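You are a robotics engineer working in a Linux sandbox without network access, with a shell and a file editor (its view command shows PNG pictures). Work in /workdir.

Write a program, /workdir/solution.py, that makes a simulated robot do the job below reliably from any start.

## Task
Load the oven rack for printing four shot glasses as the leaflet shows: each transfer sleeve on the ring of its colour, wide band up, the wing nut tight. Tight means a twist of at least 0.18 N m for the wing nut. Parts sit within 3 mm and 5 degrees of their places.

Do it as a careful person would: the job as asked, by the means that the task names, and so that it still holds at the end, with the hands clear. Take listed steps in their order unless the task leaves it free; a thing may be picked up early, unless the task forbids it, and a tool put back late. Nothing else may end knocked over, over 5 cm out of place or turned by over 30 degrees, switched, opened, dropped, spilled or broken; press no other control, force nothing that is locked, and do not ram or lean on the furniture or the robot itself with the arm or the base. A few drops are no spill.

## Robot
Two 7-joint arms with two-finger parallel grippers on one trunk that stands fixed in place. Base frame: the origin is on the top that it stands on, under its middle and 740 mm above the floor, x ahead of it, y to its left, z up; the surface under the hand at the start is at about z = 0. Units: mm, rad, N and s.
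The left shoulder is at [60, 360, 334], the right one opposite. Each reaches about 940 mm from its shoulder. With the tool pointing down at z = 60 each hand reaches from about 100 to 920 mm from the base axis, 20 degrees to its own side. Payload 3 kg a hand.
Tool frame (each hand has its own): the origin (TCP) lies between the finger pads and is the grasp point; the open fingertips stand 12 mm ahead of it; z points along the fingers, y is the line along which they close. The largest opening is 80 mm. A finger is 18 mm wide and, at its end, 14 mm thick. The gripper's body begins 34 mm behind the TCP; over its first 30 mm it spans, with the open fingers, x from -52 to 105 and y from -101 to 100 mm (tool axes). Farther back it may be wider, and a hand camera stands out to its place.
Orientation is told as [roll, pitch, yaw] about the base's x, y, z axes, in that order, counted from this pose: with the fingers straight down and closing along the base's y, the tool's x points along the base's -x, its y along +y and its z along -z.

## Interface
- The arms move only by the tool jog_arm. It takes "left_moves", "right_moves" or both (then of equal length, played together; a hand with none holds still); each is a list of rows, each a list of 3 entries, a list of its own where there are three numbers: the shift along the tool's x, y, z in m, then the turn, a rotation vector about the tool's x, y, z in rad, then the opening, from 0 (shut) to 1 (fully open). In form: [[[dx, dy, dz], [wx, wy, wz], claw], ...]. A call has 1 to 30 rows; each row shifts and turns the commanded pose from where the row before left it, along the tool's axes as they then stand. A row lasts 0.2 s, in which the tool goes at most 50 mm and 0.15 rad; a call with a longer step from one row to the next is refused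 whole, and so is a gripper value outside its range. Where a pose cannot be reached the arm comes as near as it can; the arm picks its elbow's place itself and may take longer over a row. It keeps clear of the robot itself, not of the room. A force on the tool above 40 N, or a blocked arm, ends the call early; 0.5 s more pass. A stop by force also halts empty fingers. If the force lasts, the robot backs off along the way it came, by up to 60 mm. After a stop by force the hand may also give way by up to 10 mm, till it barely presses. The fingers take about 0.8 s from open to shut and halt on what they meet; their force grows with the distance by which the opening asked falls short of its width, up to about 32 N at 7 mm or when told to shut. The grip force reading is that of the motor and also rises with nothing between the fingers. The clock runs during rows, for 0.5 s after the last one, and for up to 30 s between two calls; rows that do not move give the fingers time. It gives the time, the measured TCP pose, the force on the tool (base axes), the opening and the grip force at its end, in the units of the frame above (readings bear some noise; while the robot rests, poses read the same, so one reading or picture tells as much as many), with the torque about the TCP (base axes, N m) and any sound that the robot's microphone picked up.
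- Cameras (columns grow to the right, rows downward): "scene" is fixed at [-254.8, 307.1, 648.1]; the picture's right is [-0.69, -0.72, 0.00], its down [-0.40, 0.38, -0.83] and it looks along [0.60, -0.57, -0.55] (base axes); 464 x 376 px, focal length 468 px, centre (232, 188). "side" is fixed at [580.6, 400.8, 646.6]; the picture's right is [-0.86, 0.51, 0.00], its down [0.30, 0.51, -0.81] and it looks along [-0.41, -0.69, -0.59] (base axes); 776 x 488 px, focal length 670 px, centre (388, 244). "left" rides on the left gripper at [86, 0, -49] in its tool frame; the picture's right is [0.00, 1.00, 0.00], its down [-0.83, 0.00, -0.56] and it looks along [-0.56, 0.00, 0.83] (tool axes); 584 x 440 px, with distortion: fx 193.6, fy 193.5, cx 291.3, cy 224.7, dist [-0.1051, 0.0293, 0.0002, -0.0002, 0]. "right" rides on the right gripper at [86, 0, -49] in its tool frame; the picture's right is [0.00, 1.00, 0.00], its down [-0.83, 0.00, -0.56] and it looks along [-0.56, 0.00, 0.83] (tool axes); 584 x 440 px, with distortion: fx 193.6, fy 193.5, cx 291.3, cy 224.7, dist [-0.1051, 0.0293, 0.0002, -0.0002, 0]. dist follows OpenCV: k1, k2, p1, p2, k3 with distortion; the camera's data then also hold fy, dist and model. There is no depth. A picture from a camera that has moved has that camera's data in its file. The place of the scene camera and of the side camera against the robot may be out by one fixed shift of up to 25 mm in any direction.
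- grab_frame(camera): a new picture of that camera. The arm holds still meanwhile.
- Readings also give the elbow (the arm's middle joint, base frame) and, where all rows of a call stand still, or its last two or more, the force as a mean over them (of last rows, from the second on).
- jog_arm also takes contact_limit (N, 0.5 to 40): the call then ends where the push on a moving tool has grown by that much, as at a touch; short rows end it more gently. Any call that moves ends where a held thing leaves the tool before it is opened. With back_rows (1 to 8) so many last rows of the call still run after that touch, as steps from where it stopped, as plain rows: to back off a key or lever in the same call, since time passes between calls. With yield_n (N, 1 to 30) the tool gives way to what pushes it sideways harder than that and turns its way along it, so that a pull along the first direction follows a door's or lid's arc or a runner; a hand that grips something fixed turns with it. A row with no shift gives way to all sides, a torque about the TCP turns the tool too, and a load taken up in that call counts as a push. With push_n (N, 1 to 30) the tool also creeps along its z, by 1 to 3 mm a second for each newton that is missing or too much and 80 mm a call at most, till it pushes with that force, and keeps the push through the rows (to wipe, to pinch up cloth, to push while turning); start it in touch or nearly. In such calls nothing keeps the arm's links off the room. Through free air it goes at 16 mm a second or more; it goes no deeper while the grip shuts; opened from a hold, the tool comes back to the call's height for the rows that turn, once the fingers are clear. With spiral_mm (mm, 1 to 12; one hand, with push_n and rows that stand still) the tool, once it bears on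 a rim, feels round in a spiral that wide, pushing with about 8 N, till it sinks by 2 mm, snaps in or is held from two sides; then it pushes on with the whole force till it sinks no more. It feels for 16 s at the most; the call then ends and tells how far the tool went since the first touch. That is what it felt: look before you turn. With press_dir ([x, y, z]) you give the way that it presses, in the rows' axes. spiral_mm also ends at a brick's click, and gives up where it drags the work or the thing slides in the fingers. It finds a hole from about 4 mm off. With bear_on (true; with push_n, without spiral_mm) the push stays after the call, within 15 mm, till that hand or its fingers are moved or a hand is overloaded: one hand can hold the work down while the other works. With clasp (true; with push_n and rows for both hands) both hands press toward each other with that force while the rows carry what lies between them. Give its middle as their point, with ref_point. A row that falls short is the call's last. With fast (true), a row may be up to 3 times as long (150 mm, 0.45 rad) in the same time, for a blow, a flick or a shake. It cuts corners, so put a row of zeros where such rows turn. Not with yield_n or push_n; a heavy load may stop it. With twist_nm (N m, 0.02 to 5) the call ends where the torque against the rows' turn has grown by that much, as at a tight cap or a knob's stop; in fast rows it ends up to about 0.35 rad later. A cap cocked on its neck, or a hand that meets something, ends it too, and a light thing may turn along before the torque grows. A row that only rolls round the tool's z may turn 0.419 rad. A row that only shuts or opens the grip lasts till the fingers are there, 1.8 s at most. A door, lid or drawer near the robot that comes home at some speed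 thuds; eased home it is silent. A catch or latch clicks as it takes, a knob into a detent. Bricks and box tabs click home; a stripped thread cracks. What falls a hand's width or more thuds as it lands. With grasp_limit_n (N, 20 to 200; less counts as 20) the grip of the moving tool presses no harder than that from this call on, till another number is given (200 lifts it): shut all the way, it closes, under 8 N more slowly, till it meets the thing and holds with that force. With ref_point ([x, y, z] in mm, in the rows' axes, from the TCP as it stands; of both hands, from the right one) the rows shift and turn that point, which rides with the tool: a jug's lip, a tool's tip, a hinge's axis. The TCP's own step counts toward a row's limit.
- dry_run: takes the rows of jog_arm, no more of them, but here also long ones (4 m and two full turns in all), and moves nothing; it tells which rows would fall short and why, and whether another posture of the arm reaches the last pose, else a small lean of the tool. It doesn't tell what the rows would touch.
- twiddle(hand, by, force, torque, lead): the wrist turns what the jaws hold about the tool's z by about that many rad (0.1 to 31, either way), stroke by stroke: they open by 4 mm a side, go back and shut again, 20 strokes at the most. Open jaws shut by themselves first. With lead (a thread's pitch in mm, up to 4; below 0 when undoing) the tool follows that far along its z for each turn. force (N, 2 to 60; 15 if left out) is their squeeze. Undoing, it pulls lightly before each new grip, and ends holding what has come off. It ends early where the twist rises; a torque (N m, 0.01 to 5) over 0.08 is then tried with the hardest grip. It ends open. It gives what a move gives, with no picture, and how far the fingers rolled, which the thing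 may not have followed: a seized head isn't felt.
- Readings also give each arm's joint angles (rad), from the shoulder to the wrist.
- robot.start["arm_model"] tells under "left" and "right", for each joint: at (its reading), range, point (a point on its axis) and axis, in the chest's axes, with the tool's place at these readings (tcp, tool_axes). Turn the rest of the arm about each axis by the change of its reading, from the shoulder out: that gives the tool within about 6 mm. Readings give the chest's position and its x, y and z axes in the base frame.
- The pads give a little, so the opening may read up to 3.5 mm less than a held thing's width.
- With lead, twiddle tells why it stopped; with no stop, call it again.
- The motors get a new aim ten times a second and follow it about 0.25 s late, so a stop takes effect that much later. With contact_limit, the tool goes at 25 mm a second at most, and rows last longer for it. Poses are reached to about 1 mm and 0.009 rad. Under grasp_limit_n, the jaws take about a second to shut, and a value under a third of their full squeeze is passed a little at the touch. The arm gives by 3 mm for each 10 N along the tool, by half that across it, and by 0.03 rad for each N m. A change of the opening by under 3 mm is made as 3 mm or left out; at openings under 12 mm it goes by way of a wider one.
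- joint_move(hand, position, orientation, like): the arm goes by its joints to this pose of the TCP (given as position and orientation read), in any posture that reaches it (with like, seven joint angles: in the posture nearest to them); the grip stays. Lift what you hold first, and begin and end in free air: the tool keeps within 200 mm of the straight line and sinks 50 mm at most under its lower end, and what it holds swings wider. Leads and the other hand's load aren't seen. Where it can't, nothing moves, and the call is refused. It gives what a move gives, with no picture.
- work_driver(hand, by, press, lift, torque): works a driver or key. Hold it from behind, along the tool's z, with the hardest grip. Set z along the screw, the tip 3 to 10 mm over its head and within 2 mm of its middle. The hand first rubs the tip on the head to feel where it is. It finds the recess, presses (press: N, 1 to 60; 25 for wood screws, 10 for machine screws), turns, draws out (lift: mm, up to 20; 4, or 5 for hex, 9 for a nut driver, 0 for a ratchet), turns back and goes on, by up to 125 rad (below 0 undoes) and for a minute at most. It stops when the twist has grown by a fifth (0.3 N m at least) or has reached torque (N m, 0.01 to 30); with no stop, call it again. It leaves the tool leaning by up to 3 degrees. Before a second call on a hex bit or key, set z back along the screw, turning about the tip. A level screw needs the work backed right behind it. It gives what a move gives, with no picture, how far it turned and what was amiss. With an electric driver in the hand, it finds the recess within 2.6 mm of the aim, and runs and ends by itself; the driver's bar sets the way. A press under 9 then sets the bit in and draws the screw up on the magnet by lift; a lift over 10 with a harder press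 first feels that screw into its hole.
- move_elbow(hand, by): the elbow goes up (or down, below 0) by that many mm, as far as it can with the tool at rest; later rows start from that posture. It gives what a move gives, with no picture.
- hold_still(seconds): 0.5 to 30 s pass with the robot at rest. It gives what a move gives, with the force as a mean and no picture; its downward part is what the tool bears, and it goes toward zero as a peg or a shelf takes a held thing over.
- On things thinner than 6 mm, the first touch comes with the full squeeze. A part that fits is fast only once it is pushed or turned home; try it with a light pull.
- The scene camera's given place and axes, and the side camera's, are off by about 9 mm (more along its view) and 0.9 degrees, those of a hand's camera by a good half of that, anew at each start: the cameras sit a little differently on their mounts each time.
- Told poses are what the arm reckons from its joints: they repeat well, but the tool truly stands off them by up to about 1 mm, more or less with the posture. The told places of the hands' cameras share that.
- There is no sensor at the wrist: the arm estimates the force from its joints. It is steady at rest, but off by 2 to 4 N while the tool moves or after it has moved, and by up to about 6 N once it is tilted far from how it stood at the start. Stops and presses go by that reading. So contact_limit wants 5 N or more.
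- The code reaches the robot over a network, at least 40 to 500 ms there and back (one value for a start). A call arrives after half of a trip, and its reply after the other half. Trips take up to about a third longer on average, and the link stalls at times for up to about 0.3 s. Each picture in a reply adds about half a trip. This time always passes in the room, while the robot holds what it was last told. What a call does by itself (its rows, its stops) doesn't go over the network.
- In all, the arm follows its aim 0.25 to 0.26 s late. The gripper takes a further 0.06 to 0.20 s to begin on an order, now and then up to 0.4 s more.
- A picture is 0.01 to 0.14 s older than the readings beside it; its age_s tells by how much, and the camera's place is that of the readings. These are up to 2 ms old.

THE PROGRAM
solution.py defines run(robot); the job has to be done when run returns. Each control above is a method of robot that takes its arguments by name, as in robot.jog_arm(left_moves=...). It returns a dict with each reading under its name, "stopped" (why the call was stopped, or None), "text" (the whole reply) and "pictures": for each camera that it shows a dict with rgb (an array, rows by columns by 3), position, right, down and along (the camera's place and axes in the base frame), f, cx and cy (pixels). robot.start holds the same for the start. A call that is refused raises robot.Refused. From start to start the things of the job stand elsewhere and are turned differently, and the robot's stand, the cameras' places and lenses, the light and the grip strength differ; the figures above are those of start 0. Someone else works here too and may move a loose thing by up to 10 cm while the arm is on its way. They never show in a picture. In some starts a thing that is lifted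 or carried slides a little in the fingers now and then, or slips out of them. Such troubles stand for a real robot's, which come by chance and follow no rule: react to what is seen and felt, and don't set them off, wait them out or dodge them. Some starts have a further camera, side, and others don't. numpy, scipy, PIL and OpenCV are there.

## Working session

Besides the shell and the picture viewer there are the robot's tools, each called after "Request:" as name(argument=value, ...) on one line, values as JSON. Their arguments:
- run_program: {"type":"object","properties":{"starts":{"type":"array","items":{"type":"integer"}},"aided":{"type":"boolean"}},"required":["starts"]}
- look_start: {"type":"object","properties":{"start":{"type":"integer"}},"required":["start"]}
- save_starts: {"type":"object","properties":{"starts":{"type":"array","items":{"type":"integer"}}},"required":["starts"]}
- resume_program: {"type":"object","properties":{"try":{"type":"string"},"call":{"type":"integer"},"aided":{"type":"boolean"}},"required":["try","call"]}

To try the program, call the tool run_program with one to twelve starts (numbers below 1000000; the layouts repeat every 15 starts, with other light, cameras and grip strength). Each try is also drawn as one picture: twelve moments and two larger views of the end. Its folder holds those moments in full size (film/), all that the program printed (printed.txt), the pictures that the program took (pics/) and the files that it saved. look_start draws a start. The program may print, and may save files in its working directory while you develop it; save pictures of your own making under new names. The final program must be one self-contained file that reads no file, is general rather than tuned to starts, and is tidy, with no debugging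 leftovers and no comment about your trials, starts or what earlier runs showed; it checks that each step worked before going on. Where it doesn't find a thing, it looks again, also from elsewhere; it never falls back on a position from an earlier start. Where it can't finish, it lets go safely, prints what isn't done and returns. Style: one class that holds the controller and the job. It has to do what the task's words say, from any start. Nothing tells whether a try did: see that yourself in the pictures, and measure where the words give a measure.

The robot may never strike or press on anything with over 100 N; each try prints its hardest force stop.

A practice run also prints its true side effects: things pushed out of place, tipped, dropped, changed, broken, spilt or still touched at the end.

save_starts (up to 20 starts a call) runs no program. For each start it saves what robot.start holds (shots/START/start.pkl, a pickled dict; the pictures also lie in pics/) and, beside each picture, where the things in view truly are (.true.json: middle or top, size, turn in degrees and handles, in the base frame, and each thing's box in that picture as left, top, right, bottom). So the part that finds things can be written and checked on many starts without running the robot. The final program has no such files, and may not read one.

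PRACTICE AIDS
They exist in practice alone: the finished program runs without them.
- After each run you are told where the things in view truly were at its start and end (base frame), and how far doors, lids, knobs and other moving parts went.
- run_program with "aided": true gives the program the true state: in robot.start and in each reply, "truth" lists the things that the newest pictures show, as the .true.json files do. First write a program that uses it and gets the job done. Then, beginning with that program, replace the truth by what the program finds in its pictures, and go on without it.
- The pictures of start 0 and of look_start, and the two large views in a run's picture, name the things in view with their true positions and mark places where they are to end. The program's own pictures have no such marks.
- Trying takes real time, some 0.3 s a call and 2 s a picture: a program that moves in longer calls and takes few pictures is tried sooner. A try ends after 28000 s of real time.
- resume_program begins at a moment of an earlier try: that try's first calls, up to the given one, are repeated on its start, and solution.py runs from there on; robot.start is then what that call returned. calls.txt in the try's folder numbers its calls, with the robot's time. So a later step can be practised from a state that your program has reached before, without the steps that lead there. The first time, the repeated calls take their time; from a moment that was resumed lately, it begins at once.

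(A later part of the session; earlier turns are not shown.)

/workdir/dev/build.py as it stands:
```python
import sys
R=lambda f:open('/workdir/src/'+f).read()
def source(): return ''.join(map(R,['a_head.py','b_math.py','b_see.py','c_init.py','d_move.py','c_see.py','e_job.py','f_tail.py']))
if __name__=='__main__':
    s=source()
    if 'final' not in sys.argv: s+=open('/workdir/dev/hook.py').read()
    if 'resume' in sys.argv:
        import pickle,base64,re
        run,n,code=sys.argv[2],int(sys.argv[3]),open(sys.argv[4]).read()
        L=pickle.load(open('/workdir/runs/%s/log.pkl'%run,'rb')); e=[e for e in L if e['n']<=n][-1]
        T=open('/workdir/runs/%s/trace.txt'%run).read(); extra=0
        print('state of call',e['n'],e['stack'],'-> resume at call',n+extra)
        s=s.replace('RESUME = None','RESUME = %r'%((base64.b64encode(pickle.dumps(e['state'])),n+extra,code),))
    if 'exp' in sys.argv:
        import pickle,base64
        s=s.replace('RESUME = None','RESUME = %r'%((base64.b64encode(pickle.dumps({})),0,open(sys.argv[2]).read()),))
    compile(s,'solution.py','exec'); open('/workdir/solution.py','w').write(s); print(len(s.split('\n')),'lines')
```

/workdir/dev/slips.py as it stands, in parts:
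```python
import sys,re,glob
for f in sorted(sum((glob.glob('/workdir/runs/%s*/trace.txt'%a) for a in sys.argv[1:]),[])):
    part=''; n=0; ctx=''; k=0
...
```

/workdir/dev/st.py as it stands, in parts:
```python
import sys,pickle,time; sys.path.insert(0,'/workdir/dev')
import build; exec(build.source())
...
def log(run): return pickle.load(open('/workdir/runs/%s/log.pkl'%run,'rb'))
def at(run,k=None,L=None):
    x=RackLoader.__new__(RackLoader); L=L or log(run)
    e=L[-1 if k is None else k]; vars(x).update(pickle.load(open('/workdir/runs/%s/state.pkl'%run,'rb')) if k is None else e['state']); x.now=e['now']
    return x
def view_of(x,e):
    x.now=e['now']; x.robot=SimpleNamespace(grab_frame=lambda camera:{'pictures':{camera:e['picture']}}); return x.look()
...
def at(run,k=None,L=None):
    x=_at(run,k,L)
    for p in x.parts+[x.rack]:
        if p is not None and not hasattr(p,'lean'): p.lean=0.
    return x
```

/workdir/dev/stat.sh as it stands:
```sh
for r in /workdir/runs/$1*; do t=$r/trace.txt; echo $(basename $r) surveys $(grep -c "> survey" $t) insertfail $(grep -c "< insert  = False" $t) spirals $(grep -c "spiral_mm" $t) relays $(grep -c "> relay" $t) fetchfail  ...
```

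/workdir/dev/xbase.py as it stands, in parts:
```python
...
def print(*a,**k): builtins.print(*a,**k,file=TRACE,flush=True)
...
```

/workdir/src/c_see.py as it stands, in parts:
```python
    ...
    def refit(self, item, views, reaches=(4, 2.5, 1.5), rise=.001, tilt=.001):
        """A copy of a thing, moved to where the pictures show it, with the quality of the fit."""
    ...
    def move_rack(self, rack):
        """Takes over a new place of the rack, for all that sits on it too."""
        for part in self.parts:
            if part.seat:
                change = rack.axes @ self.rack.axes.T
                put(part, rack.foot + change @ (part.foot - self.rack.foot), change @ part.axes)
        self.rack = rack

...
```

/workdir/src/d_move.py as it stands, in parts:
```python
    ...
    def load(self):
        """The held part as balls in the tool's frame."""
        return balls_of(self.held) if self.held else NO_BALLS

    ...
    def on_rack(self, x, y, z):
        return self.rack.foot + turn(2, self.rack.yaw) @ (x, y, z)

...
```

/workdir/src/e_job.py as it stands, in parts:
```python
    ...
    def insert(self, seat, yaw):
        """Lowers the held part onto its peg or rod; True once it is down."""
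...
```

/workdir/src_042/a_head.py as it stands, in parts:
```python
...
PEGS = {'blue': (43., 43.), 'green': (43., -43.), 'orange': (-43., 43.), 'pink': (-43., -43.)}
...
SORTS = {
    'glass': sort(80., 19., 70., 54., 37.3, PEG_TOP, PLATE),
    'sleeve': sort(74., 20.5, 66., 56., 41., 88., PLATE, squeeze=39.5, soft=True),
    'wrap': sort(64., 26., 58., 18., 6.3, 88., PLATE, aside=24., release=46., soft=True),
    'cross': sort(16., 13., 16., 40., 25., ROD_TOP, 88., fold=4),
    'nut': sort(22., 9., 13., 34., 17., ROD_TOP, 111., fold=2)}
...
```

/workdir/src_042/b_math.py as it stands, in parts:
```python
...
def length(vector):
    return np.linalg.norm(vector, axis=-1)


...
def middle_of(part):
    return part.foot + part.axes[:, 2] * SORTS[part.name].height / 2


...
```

```bash
cd /workdir && sh dev/stat.sh 046 | awk '$3>1||$5>0||$9>0||$11>0||$19>0||$21>0'; grep -n -B12 -A8 "passed its limit" runs/046_start152/trace.txt | grep -v "JM extra\|pic \[" | cut -c1-220; ls runs/046_start154 runs/046_start154/film; ls runs/046_start154/pics | tail -4; python - <<'EOF'
import pickle
L=pickle.load(open('/workdir/runs/035_start78/log.pkl','rb'))
print(L[-1]['truth'][:4])
EOF
```

```text
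046_start138 surveys 2 insertfail 0 spirals 0 relays 0 fetchfail 1 delivfail 0 stands 0 left 0 leant 0 blocked 0 fallen 0 tracebacks 0
046_start148 surveys 1 insertfail 0 spirals 0 relays 1 fetchfail 0 delivfail 0 stands 0 left 0 leant 0 blocked 0 fallen 0 tracebacks 0
046_start149 surveys 2 insertfail 0 spirals 0 relays 0 fetchfail 1 delivfail 0 stands 0 left 0 leant 0 blocked 0 fallen 0 tracebacks 0
046_start150 surveys 1 insertfail 0 spirals 0 relays 1 fetchfail 0 delivfail 0 stands 1 left 0 leant 0 blocked 0 fallen 0 tracebacks 0
046_start151 surveys 2 insertfail 0 spirals 0 relays 0 fetchfail 1 delivfail 0 stands 0 left 0 leant 0 blocked 0 fallen 0 tracebacks 0
046_start152 surveys 2 insertfail 0 spirals 0 relays 2 fetchfail 1 delivfail 0 stands 2 left 1 leant 0 blocked 0 fallen 1 tracebacks 0
046_start156 surveys 2 insertfail 0 spirals 0 relays 0 fetchfail 1 delivfail 0 stands 0 left 0 leant 0 blocked 0 fallen 0 tracebacks 0
1010-   > deliver <wrap [130.18 -72.88  26.  ] y-60 tilt90.0 q0.78> <wrap [ 145. -100.    0.] y72> {yaw=2.69 pitch=-0.98 ease=0.22 hover=[108.93 -82.71 113.8 ]} 2.69
1012-      #414 joint r t733 [268.8, -27.4, 209.8] [47, 15, -14] F [-0.4, -2.1, 1.4] Tz -0.12 w 37.0 4.8 q [2.0, -0.6, -1.0, 2.8, 2.1, 0.0, -0.9]   
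1014-      #415 joint r t735 [250.0, 42.1, 254.7] [60, -24, 24] F [0.5, -1.2, -1.0] Tz 0.12 w 37.0 3.9 q [2.0, -0.5, -1.0, 2.7, 1.9, 0.4, -1.5]   
1016-      #416 joint r t737 [196.3, 11.3, 232.0] [29, -55, 86] F [0.7, 0.2, -1.2] Tz 0.07 w 37.0 3.7 q [1.5, -0.4, -0.6, 2.8, 1.5, 0.7, -2.1]   
1018-      #417 joint r t739 [112.7, -84.1, 167.7] [0, -56, 154] F [0.5, 2.1, -0.6] Tz 0.14 w 37.0 3.9 q [1.1, -0.3, -0.2, 3.0, 1.1, 1.1, -2.6]   
1020-     < measure_held view = None
1021-      #419 jog_a r t742 [149.9, -104.1, 78.3] [1, -60, 153] F [-1.1, -0.9, -0.3] Tz 0.1 w 37.0 3.8   
1022:      #420 jog_a r t744 [151.8, -103.2, 57.7] [1, -59, 154] F [-3.0, 0.9, -0.2] Tz 0.11 w 37.0 3.9 {'contact_limit': 6} STOP stopped in row 2 (right hand): the force on the tool passed its limit at 40 N (the reading
1023-    < stand [ 145. -100.    0.] 2.69 = True (4s)
1024-      #421 jog_a r t745 [151.7, -102.8, 57.7] [1, -59, 154] F [-2.2, -0.3, 0.9] Tz -0.04 w 68.0 0.2   
1025-      #422 jog_a r t746 [151.5, -103.5, 77.9] [1, -59, 154] F [-0.9, -0.3, -0.5] Tz 0.01 w 68.0 0.1   
1026-      #423 jog_a r t748 [114.3, -85.9, 167.4] [1, -59, 154] F [0.1, 1.5, -0.4] Tz 0.24 w 68.0 0.0   
1028-    < refit <wrap [ 147.81 -100.18    0.  ] y154> [view] = <wrap [ 147.41 -100.04   -0.  ] y154 q0.32>
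1029-   < deliver  = True (11s)
1030-  < transfer  = True (27s)
runs/046_start154:
calls.txt
film
film.png
log.pkl
pics
printed.txt
solution.py
state.pkl
trace.txt

runs/046_start154/film:
00_0s.png
01_63s.png
02_85s.png
03_124s.png
04_176s.png
05_219s.png
06_302s.png
07_380s.png
08_530s.png
09_727s.png
10_812s.png
11_907s.png
585_left.json
585_left.png
587_left.json
587_left.png
[{'name': 'oven rack', 'centre': [275.0, -380.0, 59.0], 'size': [170.0, 170.0, 118.0], 'yaw': -90.0, 'tilt': 0, 'foot_top_z': [0.0, 118.0]}, {'name': 'white shot glass', 'centre': [317.0, -422.0, 48.0], 'size': [38.0, 38.0, 80.0], 'yaw': -127.0, 'tilt': 0, 'foot_top_z': [8.0, 88.0]}, {'name': 'sunrise transfer sleeve', 'centre': [232.0, -336.0, 45.0], 'size': [42.0, 42.0, 74.0], 'yaw': -95.0, 'tilt': 0, 'foot_top_z': [8.0, 82.0]}, {'name': 'silicone wrap', 'centre': [317.0, -337.0, 40.0], 'size': [52.0, 51.0, 64.0], 'yaw': -122.0, 'tilt': 0, 'foot_top_z': [8.0, 72.0]}]
```

```bash
cd /workdir && cat > tmp/t69.py <<'EOF'
import sys,glob,os,re; sys.path.insert(0,'/workdir/dev')
from st import *
allw=[]
for pre in sys.argv[1:]:
  for d in sorted(glob.glob('/workdir/runs/%s*'%pre)):
    run=os.path.basename(d); L=log(run)
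    out={}
    for name in ('glass','sleeve','wrap'):
        ks=[k for k,e in enumerate(L) if 'inspect' in e['stack'] and sum(p.name==name and bool(p.seat) for p in e['state']['parts'])==4 and not any(p.seat and list(SORTS).index(p.name)>list(SORTS).index(name) for p in e['state']['parts'])][-4:]
        if len(ks)<2: continue
        x=at(run,ks[-1],L); views=[view_of(x,L[k]) for k in ks]; x.move_rack(x.refit(x.rack,views))
        allp=x.parts
        for p in allp:
            if p.name==name:
                x.parts=[o for o in allp if o is p or o.seat!=p.seat]
                f=x.refit(p,views,tilt=(1.5 if name=='wrap' else .001)); out.setdefault(p.seat,{})[name]=(middle_of(f)-x.on_rack(*PEGS[p.seat],0))[:2]
    print(run,' | '.join(' '.join('%s%.1f'%(n[0],length(v)) for n,v in o.items()) for s,o in out.items()))
    allw+=[[length(o[n]) for n in ('glass','sleeve','wrap')]+[length(o['wrap']-o['glass'])] for o in out.values() if len(o)==3]
a=np.array(allw); print(len(a)); print(np.percentile(a,[50,90,97,100],axis=0))
EOF
python tmp/t69.py 045 046
```

```text
045_start136 g1.0 s0.7 w0.2 | g0.2 s1.5 w1.1 | g0.2 s1.1 w0.6 | g0.5 s1.2 w1.1
045_start137 
045_start138 
045_start139 g1.0 s1.9 w0.8 | g0.2 s0.8 w1.1 | g0.8 s1.2 w1.6 | g0.6 s2.0 w1.0
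045_start140 g1.6 s1.1 w1.2 | g0.9 s1.2 w0.4 | g0.6 s0.8 w1.5 | g1.5 s0.2 w1.2
045_start141 g0.9 s1.3 w0.6 | g1.0 s1.0 w1.0 | g0.3 s0.5 w1.0 | g0.5 s1.1 w0.6
045_start142 g0.4 s0.6 w0.7 | g0.5 s0.9 w2.2 | g0.2 s1.8 w1.2 | g0.6 s1.0 w0.8
045_start143 g0.2 s0.8 w1.6 | g1.0 s1.1 w1.2 | g0.6 s1.3 w1.6 | g0.6 s0.4 w0.9
045_start144 g0.9 s1.1 w0.7 | g0.6 s0.8 w0.8 | g0.6 s1.9 w0.5 | g0.8 s0.8 w1.3
045_start145 g0.2 s0.7 w0.9 | g0.5 s1.1 w0.4 | g0.2 s0.8 w1.7 | g0.2 s0.3 w0.4
045_start146 g1.0 s1.9 w1.2 | g0.4 s0.4 w1.3 | g0.5 s1.0 w1.6 | g0.3 s0.6 w0.9
045_start147 g0.4 s0.7 w0.9 | g0.2 s0.9 w1.2 | g0.2 s0.7 w1.3 | g0.4 s0.7 w0.8
046_start137 g0.8 s0.6 w1.5 | g1.0 s2.1 w1.6 | g0.4 s1.2 w1.4 | g0.6 s0.6 w1.6
046_start138 g0.1 s1.5 w1.5 | g0.3 s1.0 w1.3 | g0.2 s1.1 w0.6 | g0.7 s0.4 w0.2
046_start148 g0.4 s0.9 w0.6 | g0.3 s0.6 w1.3 | g0.5 s1.4 w0.9 | g0.9 s0.4 w0.3
046_start149 g0.4 s1.9 w1.3 | g0.6 s1.6 w0.4 | g0.1 s0.7 w1.6 | g1.0 s1.1 w0.8
046_start150 g1.0 s1.4 w1.1 | g0.9 s1.3 w1.6 | g0.2 s0.5 w0.8 | g0.5 s0.7 w1.1
046_start151 g0.7 s0.6 w1.0 | g0.7 s1.8 w0.6 | g1.2 s1.2 w0.2 | g0.9 s1.0 w1.5
046_start152 g0.7 s1.1 w0.3 | g0.5 s0.1 w1.3 | g0.7 s0.0 w0.8 | g0.8 s0.7 w1.6
046_start153 g1.1 s1.0 w0.8 | g0.8 s1.5 w1.6 | g0.4 s0.2 w0.7 | g0.8 s0.5 w0.9
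046_start154 g0.5 s0.8 w1.3 | g1.1 s0.2 w0.8 | g0.4 s1.1 w1.4 | g0.6 s0.7 w2.0
046_start155 g0.8 s1.4 w1.6 | g1.2 s1.5 w0.4 | g1.1 s0.9 w2.7 | g0.5 s1.1 w0.2
046_start156 g1.0 s0.9 w1.2 | g0.3 s1.2 w1.4 | g0.4 s1.1 w1.2 | g0.7 s0.5 w0.3
046_start157 g0.6 s0.7 w1.2 | g0.5 s1.0 w0.8 | g1.0 s0.3 w1.5 | g0.6 s1.7 w0.7
88
[[0.58 1.01 1.09 1.15]
 [1.04 1.6  1.58 1.83]
 [1.17 1.89 1.77 2.11]
 [1.58 2.08 2.65 2.98]]
```

Request:
run_program(starts=[158,159,160,161,162,163,164,165,166,167,168,169])

```text
start 158: the program ran to its end; ended at 932 s after 604 calls; force stops 0; side effects: none; picture: runs/047_start158/film.png
truly, at the start (base frame, mm): oven rack middle [238.0, -386.0, 59.0], turned -93.0 degrees; white shot glass middle [198.0, -528.0, 40.0], turned -104.0 degrees; sunrise transfer sleeve middle [295.0, -527.0, 37.0], turned -104.0 degrees; silicone wrap middle [226.0, -246.0, 32.0], turned -90.0 degrees; white shot glass middle [395.0, -438.0, 40.0], turned -116.0 degrees; flower transfer sleeve middle [134.0, -516.0, 37.0], turned -87.0 degrees; silicone wrap middle [157.0, -185.0, 32.0], turned -89.0 degrees; white shot glass middle [475.0, -437.0, 40.0], turned -97.0 degrees; mountain transfer sleeve middle [501.0, -580.0, 37.0], turned -60.0 degrees; silicone wrap middle [306.0, -248.0, 32.0], turned -88.0 degrees; white shot glass middle [421.0, -504.0, 40.0], turned -109.0 degrees; wave transfer sleeve middle [330.0, -629.0, 37.0], turned -44.0 degrees; silicone wrap middle [259.0, -149.0, 32.0], turned -111.0 degrees; hold-down cross middle [437.0, -218.0, 8.0], turned -89.0 degrees; wing nut middle [412.0, -336.0, 11.0], turned -12.0 degrees; shipping label middle [412.0, -65.0, 75.0], turned -90.0 degrees
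truly, at the end (base frame, mm): oven rack middle [275.0, -371.0, 59.0], turned -93.0 degrees; white shot glass middle [317.0, -416.0, 48.0], turned -130.0 degrees; sunrise transfer sleeve middle [234.0, -326.0, 45.0], turned -55.0 degrees; silicone wrap middle [319.0, -329.0, 40.0], turned -76.0 degrees; white shot glass middle [320.0, -329.0, 48.0], turned -104.0 degrees; flower transfer sleeve middle [231.0, -410.0, 45.0], turned -148.0 degrees; silicone wrap middle [317.0, -415.0, 40.0], turned -76.0 degrees; white shot glass middle [235.0, -326.0, 48.0], turned 163.0 degrees; mountain transfer sleeve middle [317.0, -415.0, 45.0], turned 125.0 degrees; silicone wrap middle [234.0, -326.0, 40.0], turned -100.0 degrees; white shot glass middle [230.0, -411.0, 48.0], turned -141.0 degrees; wave transfer sleeve middle [320.0, -329.0, 45.0], turned -55.0 degrees; silicone wrap middle [230.0, -411.0, 40.0], turned 170.0 degrees; hold-down cross middle [276.0, -371.0, 96.0], turned -3.0 degrees; wing nut middle [275.0, -371.0, 115.0], turned -41.0 degrees
The rack is loaded and the wing nut is tight.

start 159: the program ran to its end; ended at 778 s after 579 calls; force stops 0; side effects: none; picture: runs/047_start159/film.png
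truly, at the start (base frame, mm): oven rack middle [247.0, -384.0, 59.0], turned -92.0 degrees; white shot glass middle [227.0, -507.0, 40.0], turned -86.0 degrees; sunrise transfer sleeve middle [362.0, -554.0, 37.0], turned -94.0 degrees; silicone wrap middle [226.0, -247.0, 32.0], turned -96.0 degrees; white shot glass middle [299.0, -519.0, 40.0], turned -87.0 degrees; flower transfer sleeve middle [182.0, -594.0, 37.0], turned -54.0 degrees; silicone wrap middle [222.0, -173.0, 32.0], turned -90.0 degrees; white shot glass middle [404.0, -435.0, 40.0], turned -102.0 degrees; mountain transfer sleeve middle [407.0, -626.0, 37.0], turned -72.0 degrees; silicone wrap middle [302.0, -238.0, 32.0], turned -92.0 degrees; white shot glass middle [429.0, -518.0, 40.0], turned -113.0 degrees; wave transfer sleeve middle [265.0, -606.0, 37.0], turned -48.0 degrees; silicone wrap middle [311.0, -141.0, 32.0], turned -87.0 degrees; hold-down cross middle [413.0, -201.0, 8.0], turned -87.0 degrees; wing nut middle [377.0, -328.0, 11.0], turned -32.0 degrees; shipping label middle [412.0, -65.0, 75.0], turned -90.0 degrees
truly, at the end (base frame, mm): oven rack middle [264.0, -368.0, 59.0], turned -90.0 degrees; white shot glass middle [308.0, -411.0, 48.0], turned -116.0 degrees; sunrise transfer sleeve middle [221.0, -325.0, 45.0], turned -108.0 degrees; silicone wrap middle [309.0, -410.0, 40.0], turned -149.0 degrees; white shot glass middle [307.0, -325.0, 48.0], turned -131.0 degrees; flower transfer sleeve middle [222.0, -411.0, 45.0], turned -129.0 degrees; silicone wrap middle [307.0, -324.0, 40.0], turned -108.0 degrees; white shot glass middle [222.0, -412.0, 48.0], turned 145.0 degrees; mountain transfer sleeve middle [309.0, -410.0, 45.0], turned 155.0 degrees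; silicone wrap middle [222.0, -410.0, 40.0], turned -156.0 degrees; white shot glass middle [221.0, -325.0, 48.0], turned -135.0 degrees; wave transfer sleeve middle [307.0, -325.0, 45.0], turned -100.0 degrees; silicone wrap middle [221.0, -326.0, 40.0], turned -30.0 degrees; hold-down cross middle [264.0, -368.0, 96.0], turned 0.0 degrees; wing nut middle [264.0, -368.0, 115.0], turned -79.0 degrees
The rack is loaded and the wing nut is tight.

start 160: the program ran to its end; ended at 731 s after 554 calls; force stops 0; side effects: none; picture: runs/047_start160/film.png
truly, at the start (base frame, mm): oven rack middle [257.0, -394.0, 59.0], turned -92.0 degrees; white shot glass middle [206.0, -523.0, 40.0], turned -79.0 degrees; sunrise transfer sleeve middle [365.0, -625.0, 37.0], turned -85.0 degrees; silicone wrap middle [221.0, -237.0, 32.0], turned -89.0 degrees; white shot glass middle [291.0, -518.0, 40.0], turned -91.0 degrees; flower transfer sleeve middle [149.0, -621.0, 37.0], turned -77.0 degrees; silicone wrap middle [134.0, -159.0, 32.0], turned -119.0 degrees; white shot glass middle [419.0, -455.0, 40.0], turned -86.0 degrees; mountain transfer sleeve middle [454.0, -584.0, 37.0], turned -35.0 degrees; silicone wrap middle [291.0, -247.0, 32.0], turned -89.0 degrees; white shot glass middle [431.0, -514.0, 40.0], turned -92.0 degrees; wave transfer sleeve middle [278.0, -574.0, 37.0], turned -2.0 degrees; silicone wrap middle [306.0, -158.0, 32.0], turned -79.0 degrees; hold-down cross middle [429.0, -227.0, 8.0], turned -93.0 degrees; wing nut middle [468.0, -380.0, 11.0], turned -31.0 degrees; leaflet middle [658.0, 175.0, 139.0], turned -90.0 degrees
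truly, at the end (base frame, mm): oven rack middle [282.0, -382.0, 59.0], turned -93.0 degrees; white shot glass middle [322.0, -426.0, 48.0], turned -111.0 degrees; sunrise transfer sleeve middle [239.0, -336.0, 45.0], turned -106.0 degrees; silicone wrap middle [322.0, -425.0, 40.0], turned -104.0 degrees; white shot glass middle [327.0, -341.0, 48.0], turned -153.0 degrees; flower transfer sleeve middle [237.0, -423.0, 45.0], turned 136.0 degrees; silicone wrap middle [326.0, -342.0, 40.0], turned 161.0 degrees; white shot glass middle [237.0, -422.0, 48.0], turned 166.0 degrees; mountain transfer sleeve middle [322.0, -426.0, 45.0], turned -97.0 degrees; silicone wrap middle [236.0, -423.0, 40.0], turned -153.0 degrees; white shot glass middle [240.0, -336.0, 48.0], turned -20.0 degrees; wave transfer sleeve middle [326.0, -342.0, 45.0], turned -12.0 degrees; silicone wrap middle [239.0, -337.0, 40.0], turned -156.0 degrees; hold-down cross middle [282.0, -382.0, 96.0], turned -2.0 degrees; wing nut middle [282.0, -382.0, 115.0], turned 102.0 degrees
The rack is loaded and the wing nut is tight.

start 161: the program ran to its end; ended at 773 s after 565 calls; force stops 0; side effects: none; picture: runs/047_start161/film.png
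truly, at the start (base frame, mm): oven rack middle [293.0, -384.0, 59.0], turned -89.0 degrees; white shot glass middle [130.0, -490.0, 40.0], turned -101.0 degrees; sunrise transfer sleeve middle [366.0, -599.0, 37.0], turned -89.0 degrees; silicone wrap middle [150.0, -267.0, 32.0], turned -106.0 degrees; white shot glass middle [248.0, -513.0, 40.0], turned -80.0 degrees; flower transfer sleeve middle [100.0, -583.0, 37.0], turned -84.0 degrees; silicone wrap middle [234.0, -191.0, 32.0], turned -78.0 degrees; white shot glass middle [341.0, -525.0, 40.0], turned -89.0 degrees; mountain transfer sleeve middle [443.0, -622.0, 37.0], turned -67.0 degrees; silicone wrap middle [305.0, -248.0, 32.0], turned -90.0 degrees; white shot glass middle [430.0, -510.0, 40.0], turned -112.0 degrees; wave transfer sleeve middle [291.0, -603.0, 37.0], turned -37.0 degrees; silicone wrap middle [322.0, -174.0, 32.0], turned -85.0 degrees; hold-down cross middle [424.0, -225.0, 8.0], turned -87.0 degrees; wing nut middle [443.0, -449.0, 11.0], turned -36.0 degrees; leaflet middle [585.0, -441.0, 139.0], turned -90.0 degrees
truly, at the end (base frame, mm): oven rack middle [293.0, -384.0, 59.0], turned -89.0 degrees; white shot glass middle [337.0, -426.0, 48.0], turned -123.0 degrees; sunrise transfer sleeve middle [250.0, -342.0, 45.0], turned -118.0 degrees; silicone wrap middle [337.0, -426.0, 40.0], turned 166.0 degrees; white shot glass middle [336.0, -340.0, 48.0], turned -71.0 degrees; flower transfer sleeve middle [251.0, -427.0, 45.0], turned 161.0 degrees; silicone wrap middle [336.0, -340.0, 40.0], turned -101.0 degrees; white shot glass middle [251.0, -428.0, 48.0], turned -132.0 degrees; mountain transfer sleeve middle [337.0, -427.0, 45.0], turned 155.0 degrees;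 silicone wrap middle [251.0, -428.0, 40.0], turned -157.0 degrees; white shot glass middle [249.0, -342.0, 48.0], turned -171.0 degrees; wave transfer sleeve middle [336.0, -341.0, 45.0], turned -74.0 degrees; silicone wrap middle [250.0, -342.0, 40.0], turned 170.0 degrees; hold-down cross middle [294.0, -383.0, 96.0], turned 91.0 degrees; wing nut middle [293.0, -384.0, 115.0], turned 121.0 degrees
The rack is loaded and the wing nut is tight.

start 162: the program ran to its end; ended at 703 s after 525 calls; force stops 0; side effects: none; picture: runs/047_start162/film.png
truly, at the start (base frame, mm): oven rack middle [259.0, -403.0, 59.0], turned -93.0 degrees; white shot glass middle [229.0, -533.0, 40.0], turned -92.0 degrees; sunrise transfer sleeve middle [364.0, -609.0, 37.0], turned -84.0 degrees; silicone wrap middle [218.0, -250.0, 32.0], turned -88.0 degrees; white shot glass middle [292.0, -534.0, 40.0], turned -89.0 degrees; flower transfer sleeve middle [120.0, -576.0, 37.0], turned -43.0 degrees; silicone wrap middle [134.0, -160.0, 32.0], turned -78.0 degrees; white shot glass middle [443.0, -446.0, 40.0], turned -108.0 degrees; mountain transfer sleeve middle [457.0, -539.0, 37.0], turned -23.0 degrees; silicone wrap middle [321.0, -257.0, 32.0], turned -96.0 degrees; white shot glass middle [367.0, -528.0, 40.0], turned -90.0 degrees; wave transfer sleeve middle [288.0, -595.0, 37.0], turned 6.0 degrees; silicone wrap middle [280.0, -151.0, 32.0], turned -72.0 degrees; hold-down cross middle [429.0, -213.0, 8.0], turned -80.0 degrees; wing nut middle [429.0, -312.0, 11.0], turned -17.0 degrees; shipping label middle [412.0, -65.0, 75.0], turned -90.0 degrees
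truly, at the end (base frame, mm): oven rack middle [285.0, -391.0, 59.0], turned -94.0 degrees; white shot glass middle [325.0, -437.0, 48.0], turned -125.0 degrees; sunrise transfer sleeve middle [245.0, -345.0, 45.0], turned -106.0 degrees; silicone wrap middle [325.0, -436.0, 40.0], turned -98.0 degrees; white shot glass middle [330.0, -350.0, 48.0], turned -160.0 degrees; flower transfer sleeve middle [239.0, -432.0, 45.0], turned -142.0 degrees; silicone wrap middle [331.0, -351.0, 40.0], turned -150.0 degrees; white shot glass middle [245.0, -346.0, 48.0], turned -119.0 degrees; mountain transfer sleeve middle [325.0, -436.0, 45.0], turned -101.0 degrees; silicone wrap middle [239.0, -432.0, 40.0], turned -127.0 degrees; white shot glass middle [240.0, -431.0, 48.0], turned -165.0 degrees; wave transfer sleeve middle [330.0, -351.0, 45.0], turned 6.0 degrees; silicone wrap middle [246.0, -345.0, 40.0], turned -179.0 degrees; hold-down cross middle [286.0, -392.0, 96.0], turned -94.0 degrees; wing nut middle [285.0, -391.0, 115.0], turned -31.0 degrees
The rack is loaded and the wing nut is tight.

start 163: the program ran to its end; ended at 974 s after 548 calls; force stops 0; side effects: none; picture: runs/047_start163/film.png
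truly, at the start (base frame, mm): oven rack middle [269.0, -391.0, 59.0], turned -89.0 degrees; white shot glass middle [229.0, -532.0, 40.0], turned -96.0 degrees; sunrise transfer sleeve middle [362.0, -598.0, 37.0], turned -90.0 degrees; silicone wrap middle [219.0, -258.0, 32.0], turned -92.0 degrees; white shot glass middle [290.0, -526.0, 40.0], turned -90.0 degrees; silicone wrap middle [161.0, -162.0, 32.0], turned -93.0 degrees; white shot glass middle [439.0, -470.0, 40.0], turned -85.0 degrees; mountain transfer sleeve middle [443.0, -629.0, 37.0], turned -59.0 degrees; silicone wrap middle [298.0, -252.0, 32.0], turned -96.0 degrees; white shot glass middle [420.0, -526.0, 40.0], turned -92.0 degrees; wave transfer sleeve middle [259.0, -604.0, 37.0], turned -54.0 degrees; silicone wrap middle [293.0, -146.0, 32.0], turned -86.0 degrees; hold-down cross middle [419.0, -216.0, 8.0], turned -94.0 degrees; wing nut middle [427.0, -393.0, 11.0], turned 2.0 degrees; shipping label middle [412.0, -65.0, 75.0], turned -90.0 degrees; label feeder middle [438.0, -65.0, 38.0], turned -90.0 degrees
truly, at the end (base frame, mm): oven rack middle [285.0, -391.0, 59.0], turned -90.0 degrees; white shot glass middle [328.0, -434.0, 48.0], turned -126.0 degrees; sunrise transfer sleeve middle [242.0, -347.0, 45.0], turned -104.0 degrees; silicone wrap middle [328.0, -433.0, 40.0], turned -112.0 degrees; white shot glass middle [328.0, -348.0, 48.0], turned -106.0 degrees; flower transfer sleeve middle [242.0, -434.0, 45.0], turned -86.0 degrees; silicone wrap middle [330.0, -347.0, 40.0], turned -146.0 degrees; white shot glass middle [241.0, -434.0, 48.0], turned 125.0 degrees; mountain transfer sleeve middle [328.0, -434.0, 45.0], turned -179.0 degrees; silicone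 wrap middle [243.0, -435.0, 40.0], turned -157.0 degrees; white shot glass middle [243.0, -348.0, 48.0], turned 111.0 degrees; wave transfer sleeve middle [329.0, -347.0, 45.0], turned -98.0 degrees; silicone wrap middle [242.0, -347.0, 40.0], turned 95.0 degrees; hold-down cross middle [285.0, -391.0, 96.0], turned 0.0 degrees; wing nut middle [285.0, -391.0, 115.0], turned -37.0 degrees
The rack is loaded and the wing nut is tight.

start 164: the program ran to its end; ended at 834 s after 515 calls; force stops 0; side effects: none; picture: runs/047_start164/film.png
truly, at the start (base frame, mm): oven rack middle [255.0, -380.0, 59.0], turned -87.0 degrees; white shot glass middle [161.0, -513.0, 40.0], turned -75.0 degrees; sunrise transfer sleeve middle [366.0, -614.0, 37.0], turned -85.0 degrees; silicone wrap middle [223.0, -245.0, 32.0], turned -91.0 degrees; white shot glass middle [280.0, -516.0, 40.0], turned -86.0 degrees; flower transfer sleeve middle [162.0, -581.0, 37.0], turned -53.0 degrees; silicone wrap middle [200.0, -149.0, 32.0], turned -107.0 degrees; white shot glass middle [358.0, -534.0, 40.0], turned -93.0 degrees; mountain transfer sleeve middle [434.0, -626.0, 37.0], turned -46.0 degrees; silicone wrap middle [305.0, -245.0, 32.0], turned -92.0 degrees; white shot glass middle [446.0, -501.0, 40.0], turned -55.0 degrees; wave transfer sleeve middle [247.0, -594.0, 37.0], turned -63.0 degrees; silicone wrap middle [303.0, -154.0, 32.0], turned -86.0 degrees; hold-down cross middle [419.0, -244.0, 8.0], turned -92.0 degrees; wing nut middle [420.0, -429.0, 11.0], turned -5.0 degrees; shipping label middle [412.0, -65.0, 75.0], turned -90.0 degrees
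truly, at the end (base frame, mm): oven rack middle [284.0, -391.0, 59.0], turned -87.0 degrees; white shot glass middle [329.0, -431.0, 48.0], turned -72.0 degrees; sunrise transfer sleeve middle [239.0, -349.0, 45.0], turned -91.0 degrees; silicone wrap middle [329.0, -429.0, 40.0], turned -101.0 degrees; white shot glass middle [325.0, -346.0, 48.0], turned -89.0 degrees; flower transfer sleeve middle [243.0, -435.0, 45.0], turned -115.0 degrees; silicone wrap middle [324.0, -347.0, 40.0], turned -173.0 degrees; white shot glass middle [244.0, -435.0, 48.0], turned -157.0 degrees; mountain transfer sleeve middle [329.0, -430.0, 45.0], turned -133.0 degrees; silicone wrap middle [243.0, -436.0, 40.0], turned -143.0 degrees; white shot glass middle [239.0, -350.0, 48.0], turned -75.0 degrees; wave transfer sleeve middle [324.0, -346.0, 45.0], turned -128.0 degrees; silicone wrap middle [239.0, -348.0, 40.0], turned -172.0 degrees; hold-down cross middle [285.0, -391.0, 96.0], turned 3.0 degrees; wing nut middle [284.0, -391.0, 115.0], turned -15.0 degrees
The rack is loaded and the wing nut is tight.

start 165: the program ran to its end; ended at 779 s after 590 calls; force stops 0; side effects: none; picture: runs/047_start165/film.png
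truly, at the start (base frame, mm): oven rack middle [234.0, -286.0, 59.0], turned -90.0 degrees; white shot glass middle [179.0, -428.0, 40.0], turned -70.0 degrees; sunrise transfer sleeve middle [370.0, -455.0, 37.0], turned -89.0 degrees; silicone wrap middle [223.0, -147.0, 32.0], turned -76.0 degrees; white shot glass middle [291.0, -414.0, 40.0], turned -76.0 degrees; flower transfer sleeve middle [159.0, -494.0, 37.0], turned -84.0 degrees; silicone wrap middle [106.0, -93.0, 32.0], turned -85.0 degrees; white shot glass middle [446.0, -368.0, 40.0], turned -96.0 degrees; mountain transfer sleeve middle [464.0, -524.0, 37.0], turned -86.0 degrees; silicone wrap middle [299.0, -148.0, 32.0], turned -80.0 degrees; white shot glass middle [371.0, -392.0, 40.0], turned -81.0 degrees; wave transfer sleeve middle [302.0, -522.0, 37.0], turned -15.0 degrees; silicone wrap middle [275.0, -54.0, 32.0], turned -96.0 degrees; hold-down cross middle [456.0, -109.0, 8.0], turned -102.0 degrees; wing nut middle [369.0, -242.0, 11.0], turned -18.0 degrees; shipping label middle [412.0, 35.0, 75.0], turned -90.0 degrees
truly, at the end (base frame, mm): oven rack middle [255.0, -265.0, 59.0], turned -90.0 degrees; white shot glass middle [298.0, -222.0, 48.0], turned 12.0 degrees; sunrise transfer sleeve middle [211.0, -222.0, 45.0], turned -82.0 degrees; silicone wrap middle [298.0, -223.0, 40.0], turned -96.0 degrees; white shot glass middle [298.0, -308.0, 48.0], turned -61.0 degrees; flower transfer sleeve middle [212.0, -308.0, 45.0], turned -137.0 degrees; silicone wrap middle [299.0, -308.0, 40.0], turned -50.0 degrees; white shot glass middle [211.0, -307.0, 48.0], turned 129.0 degrees; mountain transfer sleeve middle [299.0, -308.0, 45.0], turned -151.0 degrees; silicone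 wrap middle [210.0, -222.0, 40.0], turned -98.0 degrees; white shot glass middle [212.0, -221.0, 48.0], turned -73.0 degrees; wave transfer sleeve middle [298.0, -222.0, 45.0], turned -37.0 degrees; silicone wrap middle [212.0, -308.0, 40.0], turned -89.0 degrees; hold-down cross middle [255.0, -265.0, 96.0], turned -1.0 degrees; wing nut middle [255.0, -265.0, 115.0], turned -58.0 degrees
The rack is loaded and the wing nut is tight.

start 166: the program ran to its end; ended at 938 s after 604 calls; force stops 0; side effects: none; picture: runs/047_start166/film.png
truly, at the start (base frame, mm): oven rack middle [291.0, -398.0, 59.0], turned -94.0 degrees; white shot glass middle [159.0, -516.0, 40.0], turned -101.0 degrees; sunrise transfer sleeve middle [362.0, -618.0, 37.0], turned -89.0 degrees; silicone wrap middle [179.0, -243.0, 32.0], turned -71.0 degrees; white shot glass middle [236.0, -532.0, 40.0], turned -91.0 degrees; silicone wrap middle [209.0, -144.0, 32.0], turned -96.0 degrees; white shot glass middle [436.0, -427.0, 40.0], turned -63.0 degrees; mountain transfer sleeve middle [437.0, -595.0, 37.0], turned -39.0 degrees; silicone wrap middle [299.0, -257.0, 32.0], turned -101.0 degrees; white shot glass middle [454.0, -502.0, 40.0], turned -60.0 degrees; wave transfer sleeve middle [303.0, -536.0, 37.0], turned -28.0 degrees; silicone wrap middle [289.0, -176.0, 32.0], turned -61.0 degrees; hold-down cross middle [426.0, -220.0, 8.0], turned -96.0 degrees; wing nut middle [439.0, -345.0, 11.0], turned 4.0 degrees; shipping label middle [412.0, -65.0, 75.0], turned -90.0 degrees; label feeder middle [438.0, -65.0, 38.0], turned -90.0 degrees
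truly, at the end (base frame, mm): oven rack middle [275.0, -393.0, 59.0], turned -103.0 degrees; white shot glass middle [326.0, -361.0, 48.0], turned -32.0 degrees; sunrise transfer sleeve middle [242.0, -341.0, 45.0], turned -115.0 degrees; silicone wrap middle [325.0, -360.0, 40.0], turned -83.0 degrees; white shot glass middle [307.0, -445.0, 48.0], turned -68.0 degrees; flower transfer sleeve middle [222.0, -426.0, 45.0], turned -166.0 degrees; silicone wrap middle [243.0, -340.0, 40.0], turned -160.0 degrees; white shot glass middle [243.0, -341.0, 48.0], turned -123.0 degrees; mountain transfer sleeve middle [306.0, -445.0, 45.0], turned -151.0 degrees; silicone wrap middle [306.0, -445.0, 40.0], turned -93.0 degrees; white shot glass middle [224.0, -425.0, 48.0], turned 107.0 degrees; wave transfer sleeve middle [326.0, -361.0, 45.0], turned -6.0 degrees; silicone wrap middle [222.0, -426.0, 40.0], turned -126.0 degrees; hold-down cross middle [275.0, -392.0, 96.0], turned -13.0 degrees; wing nut middle [274.0, -393.0, 115.0], turned 140.0 degrees
The rack is loaded and the wing nut is tight.

start 167: the program ran to its end; ended at 921 s after 589 calls; force stops 0; side effects: none; picture: runs/047_start167/film.png
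truly, at the start (base frame, mm): oven rack middle [239.0, -287.0, 59.0], turned -90.0 degrees; white shot glass middle [177.0, -420.0, 40.0], turned -105.0 degrees; sunrise transfer sleeve middle [303.0, -422.0, 37.0], turned -103.0 degrees; silicone wrap middle [237.0, -137.0, 32.0], turned -86.0 degrees; white shot glass middle [381.0, -329.0, 40.0], turned -99.0 degrees; flower transfer sleeve middle [218.0, -494.0, 37.0], turned -66.0 degrees; silicone wrap middle [101.0, -93.0, 32.0], turned -77.0 degrees; white shot glass middle [460.0, -367.0, 40.0], turned -110.0 degrees; mountain transfer sleeve middle [429.0, -486.0, 37.0], turned -58.0 degrees; silicone wrap middle [314.0, -138.0, 32.0], turned -77.0 degrees; white shot glass middle [371.0, -405.0, 40.0], turned -124.0 degrees; wave transfer sleeve middle [314.0, -494.0, 37.0], turned -20.0 degrees; silicone wrap middle [235.0, -46.0, 32.0], turned -90.0 degrees; hold-down cross middle [431.0, -116.0, 8.0], turned -93.0 degrees; wing nut middle [445.0, -304.0, 11.0], turned -2.0 degrees; shipping label middle [412.0, 35.0, 75.0], turned -90.0 degrees
truly, at the end (base frame, mm): oven rack middle [272.0, -266.0, 59.0], turned -90.0 degrees; white shot glass middle [314.0, -224.0, 48.0], turned -14.0 degrees; sunrise transfer sleeve middle [228.0, -223.0, 45.0], turned -89.0 degrees; silicone wrap middle [314.0, -310.0, 40.0], turned -108.0 degrees; white shot glass middle [229.0, -223.0, 48.0], turned 6.0 degrees; flower transfer sleeve middle [228.0, -309.0, 45.0], turned -144.0 degrees; silicone wrap middle [314.0, -223.0, 40.0], turned 20.0 degrees; white shot glass middle [228.0, -310.0, 48.0], turned 84.0 degrees; mountain transfer sleeve middle [314.0, -310.0, 45.0], turned -112.0 degrees; silicone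 wrap middle [227.0, -223.0, 40.0], turned -62.0 degrees; white shot glass middle [314.0, -310.0, 48.0], turned -146.0 degrees; wave transfer sleeve middle [315.0, -223.0, 45.0], turned -35.0 degrees; silicone wrap middle [228.0, -308.0, 40.0], turned -142.0 degrees; hold-down cross middle [272.0, -266.0, 96.0], turned 0.0 degrees; wing nut middle [498.0, -292.0, 9.0], turned 42.0 degrees
Stopped: a nut would not go on the rack. Not done: the wing nut, tightening it.

start 168: the program ran to its end; ended at 890 s after 580 calls; force stops 0; side effects: none; picture: runs/047_start168/film.png
truly, at the start (base frame, mm): oven rack middle [261.0, -397.0, 59.0], turned -90.0 degrees; white shot glass middle [131.0, -512.0, 40.0], turned -127.0 degrees; sunrise transfer sleeve middle [359.0, -591.0, 37.0], turned -79.0 degrees; silicone wrap middle [229.0, -237.0, 32.0], turned -90.0 degrees; white shot glass middle [383.0, -430.0, 40.0], turned -91.0 degrees; flower transfer sleeve middle [209.0, -601.0, 37.0], turned -93.0 degrees; silicone wrap middle [117.0, -171.0, 32.0], turned -60.0 degrees; white shot glass middle [466.0, -409.0, 40.0], turned -71.0 degrees; mountain transfer sleeve middle [452.0, -551.0, 37.0], turned -60.0 degrees; silicone wrap middle [317.0, -263.0, 32.0], turned -82.0 degrees; white shot glass middle [450.0, -477.0, 40.0], turned -73.0 degrees; wave transfer sleeve middle [277.0, -615.0, 37.0], turned -49.0 degrees; silicone wrap middle [287.0, -151.0, 32.0], turned -73.0 degrees; hold-down cross middle [435.0, -229.0, 8.0], turned -83.0 degrees; wing nut middle [451.0, -331.0, 11.0], turned -10.0 degrees; shipping label middle [412.0, -65.0, 75.0], turned -90.0 degrees
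truly, at the end (base frame, mm): oven rack middle [282.0, -383.0, 59.0], turned -88.0 degrees; white shot glass middle [326.0, -425.0, 48.0], turned -125.0 degrees; sunrise transfer sleeve middle [236.0, -342.0, 45.0], turned -53.0 degrees; silicone wrap middle [323.0, -338.0, 40.0], turned -122.0 degrees; white shot glass middle [324.0, -338.0, 48.0], turned -59.0 degrees; flower transfer sleeve middle [240.0, -428.0, 45.0], turned -174.0 degrees; silicone wrap middle [325.0, -426.0, 40.0], turned -163.0 degrees; white shot glass middle [237.0, -342.0, 48.0], turned -174.0 degrees; mountain transfer sleeve middle [326.0, -425.0, 45.0], turned 85.0 degrees; silicone wrap middle [240.0, -427.0, 40.0], turned -124.0 degrees; white shot glass middle [240.0, -427.0, 48.0], turned 140.0 degrees; wave transfer sleeve middle [323.0, -338.0, 45.0], turned -128.0 degrees; silicone wrap middle [236.0, -341.0, 40.0], turned -157.0 degrees; hold-down cross middle [281.0, -383.0, 96.0], turned 2.0 degrees; wing nut middle [282.0, -383.0, 115.0], turned 140.0 degrees
The rack is loaded and the wing nut is tight.

start 169: the program ran to its end; ended at 722 s after 540 calls; force stops 0; side effects: none; picture: runs/047_start169/film.png
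truly, at the start (base frame, mm): oven rack middle [269.0, -400.0, 59.0], turned -92.0 degrees; white shot glass middle [128.0, -497.0, 40.0], turned -79.0 degrees; sunrise transfer sleeve middle [359.0, -607.0, 37.0], turned -94.0 degrees; silicone wrap middle [179.0, -263.0, 32.0], turned -100.0 degrees; white shot glass middle [286.0, -529.0, 40.0], turned -88.0 degrees; flower transfer sleeve middle [182.0, -627.0, 37.0], turned -102.0 degrees; silicone wrap middle [157.0, -143.0, 32.0], turned -91.0 degrees; white shot glass middle [407.0, -419.0, 40.0], turned -115.0 degrees; mountain transfer sleeve middle [449.0, -632.0, 37.0], turned -52.0 degrees; silicone wrap middle [277.0, -240.0, 32.0], turned -84.0 degrees; white shot glass middle [423.0, -515.0, 40.0], turned -64.0 degrees; wave transfer sleeve middle [347.0, -530.0, 37.0], turned -15.0 degrees; silicone wrap middle [268.0, -149.0, 32.0], turned -83.0 degrees; hold-down cross middle [422.0, -206.0, 8.0], turned -87.0 degrees; wing nut middle [446.0, -321.0, 11.0], turned -28.0 degrees; shipping label middle [412.0, -65.0, 75.0], turned -90.0 degrees
truly, at the end (base frame, mm): oven rack middle [285.0, -396.0, 59.0], turned -96.0 degrees; white shot glass middle [323.0, -444.0, 48.0], turned -91.0 degrees; sunrise transfer sleeve middle [247.0, -349.0, 45.0], turned -107.0 degrees; silicone wrap middle [323.0, -445.0, 40.0], turned -108.0 degrees; white shot glass middle [331.0, -358.0, 48.0], turned -154.0 degrees; flower transfer sleeve middle [238.0, -435.0, 45.0], turned 140.0 degrees; silicone wrap middle [332.0, -358.0, 40.0], turned -113.0 degrees; white shot glass middle [239.0, -435.0, 48.0], turned 142.0 degrees; mountain transfer sleeve middle [324.0, -444.0, 45.0], turned -172.0 degrees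; silicone wrap middle [238.0, -435.0, 40.0], turned -120.0 degrees; white shot glass middle [247.0, -350.0, 48.0], turned -149.0 degrees; wave transfer sleeve middle [332.0, -358.0, 45.0], turned -25.0 degrees; silicone wrap middle [247.0, -349.0, 40.0], turned 162.0 degrees; hold-down cross middle [285.0, -396.0, 96.0], turned -6.0 degrees; wing nut middle [285.0, -396.0, 115.0], turned 122.0 degrees
The rack is loaded and the wing nut is tight.
```

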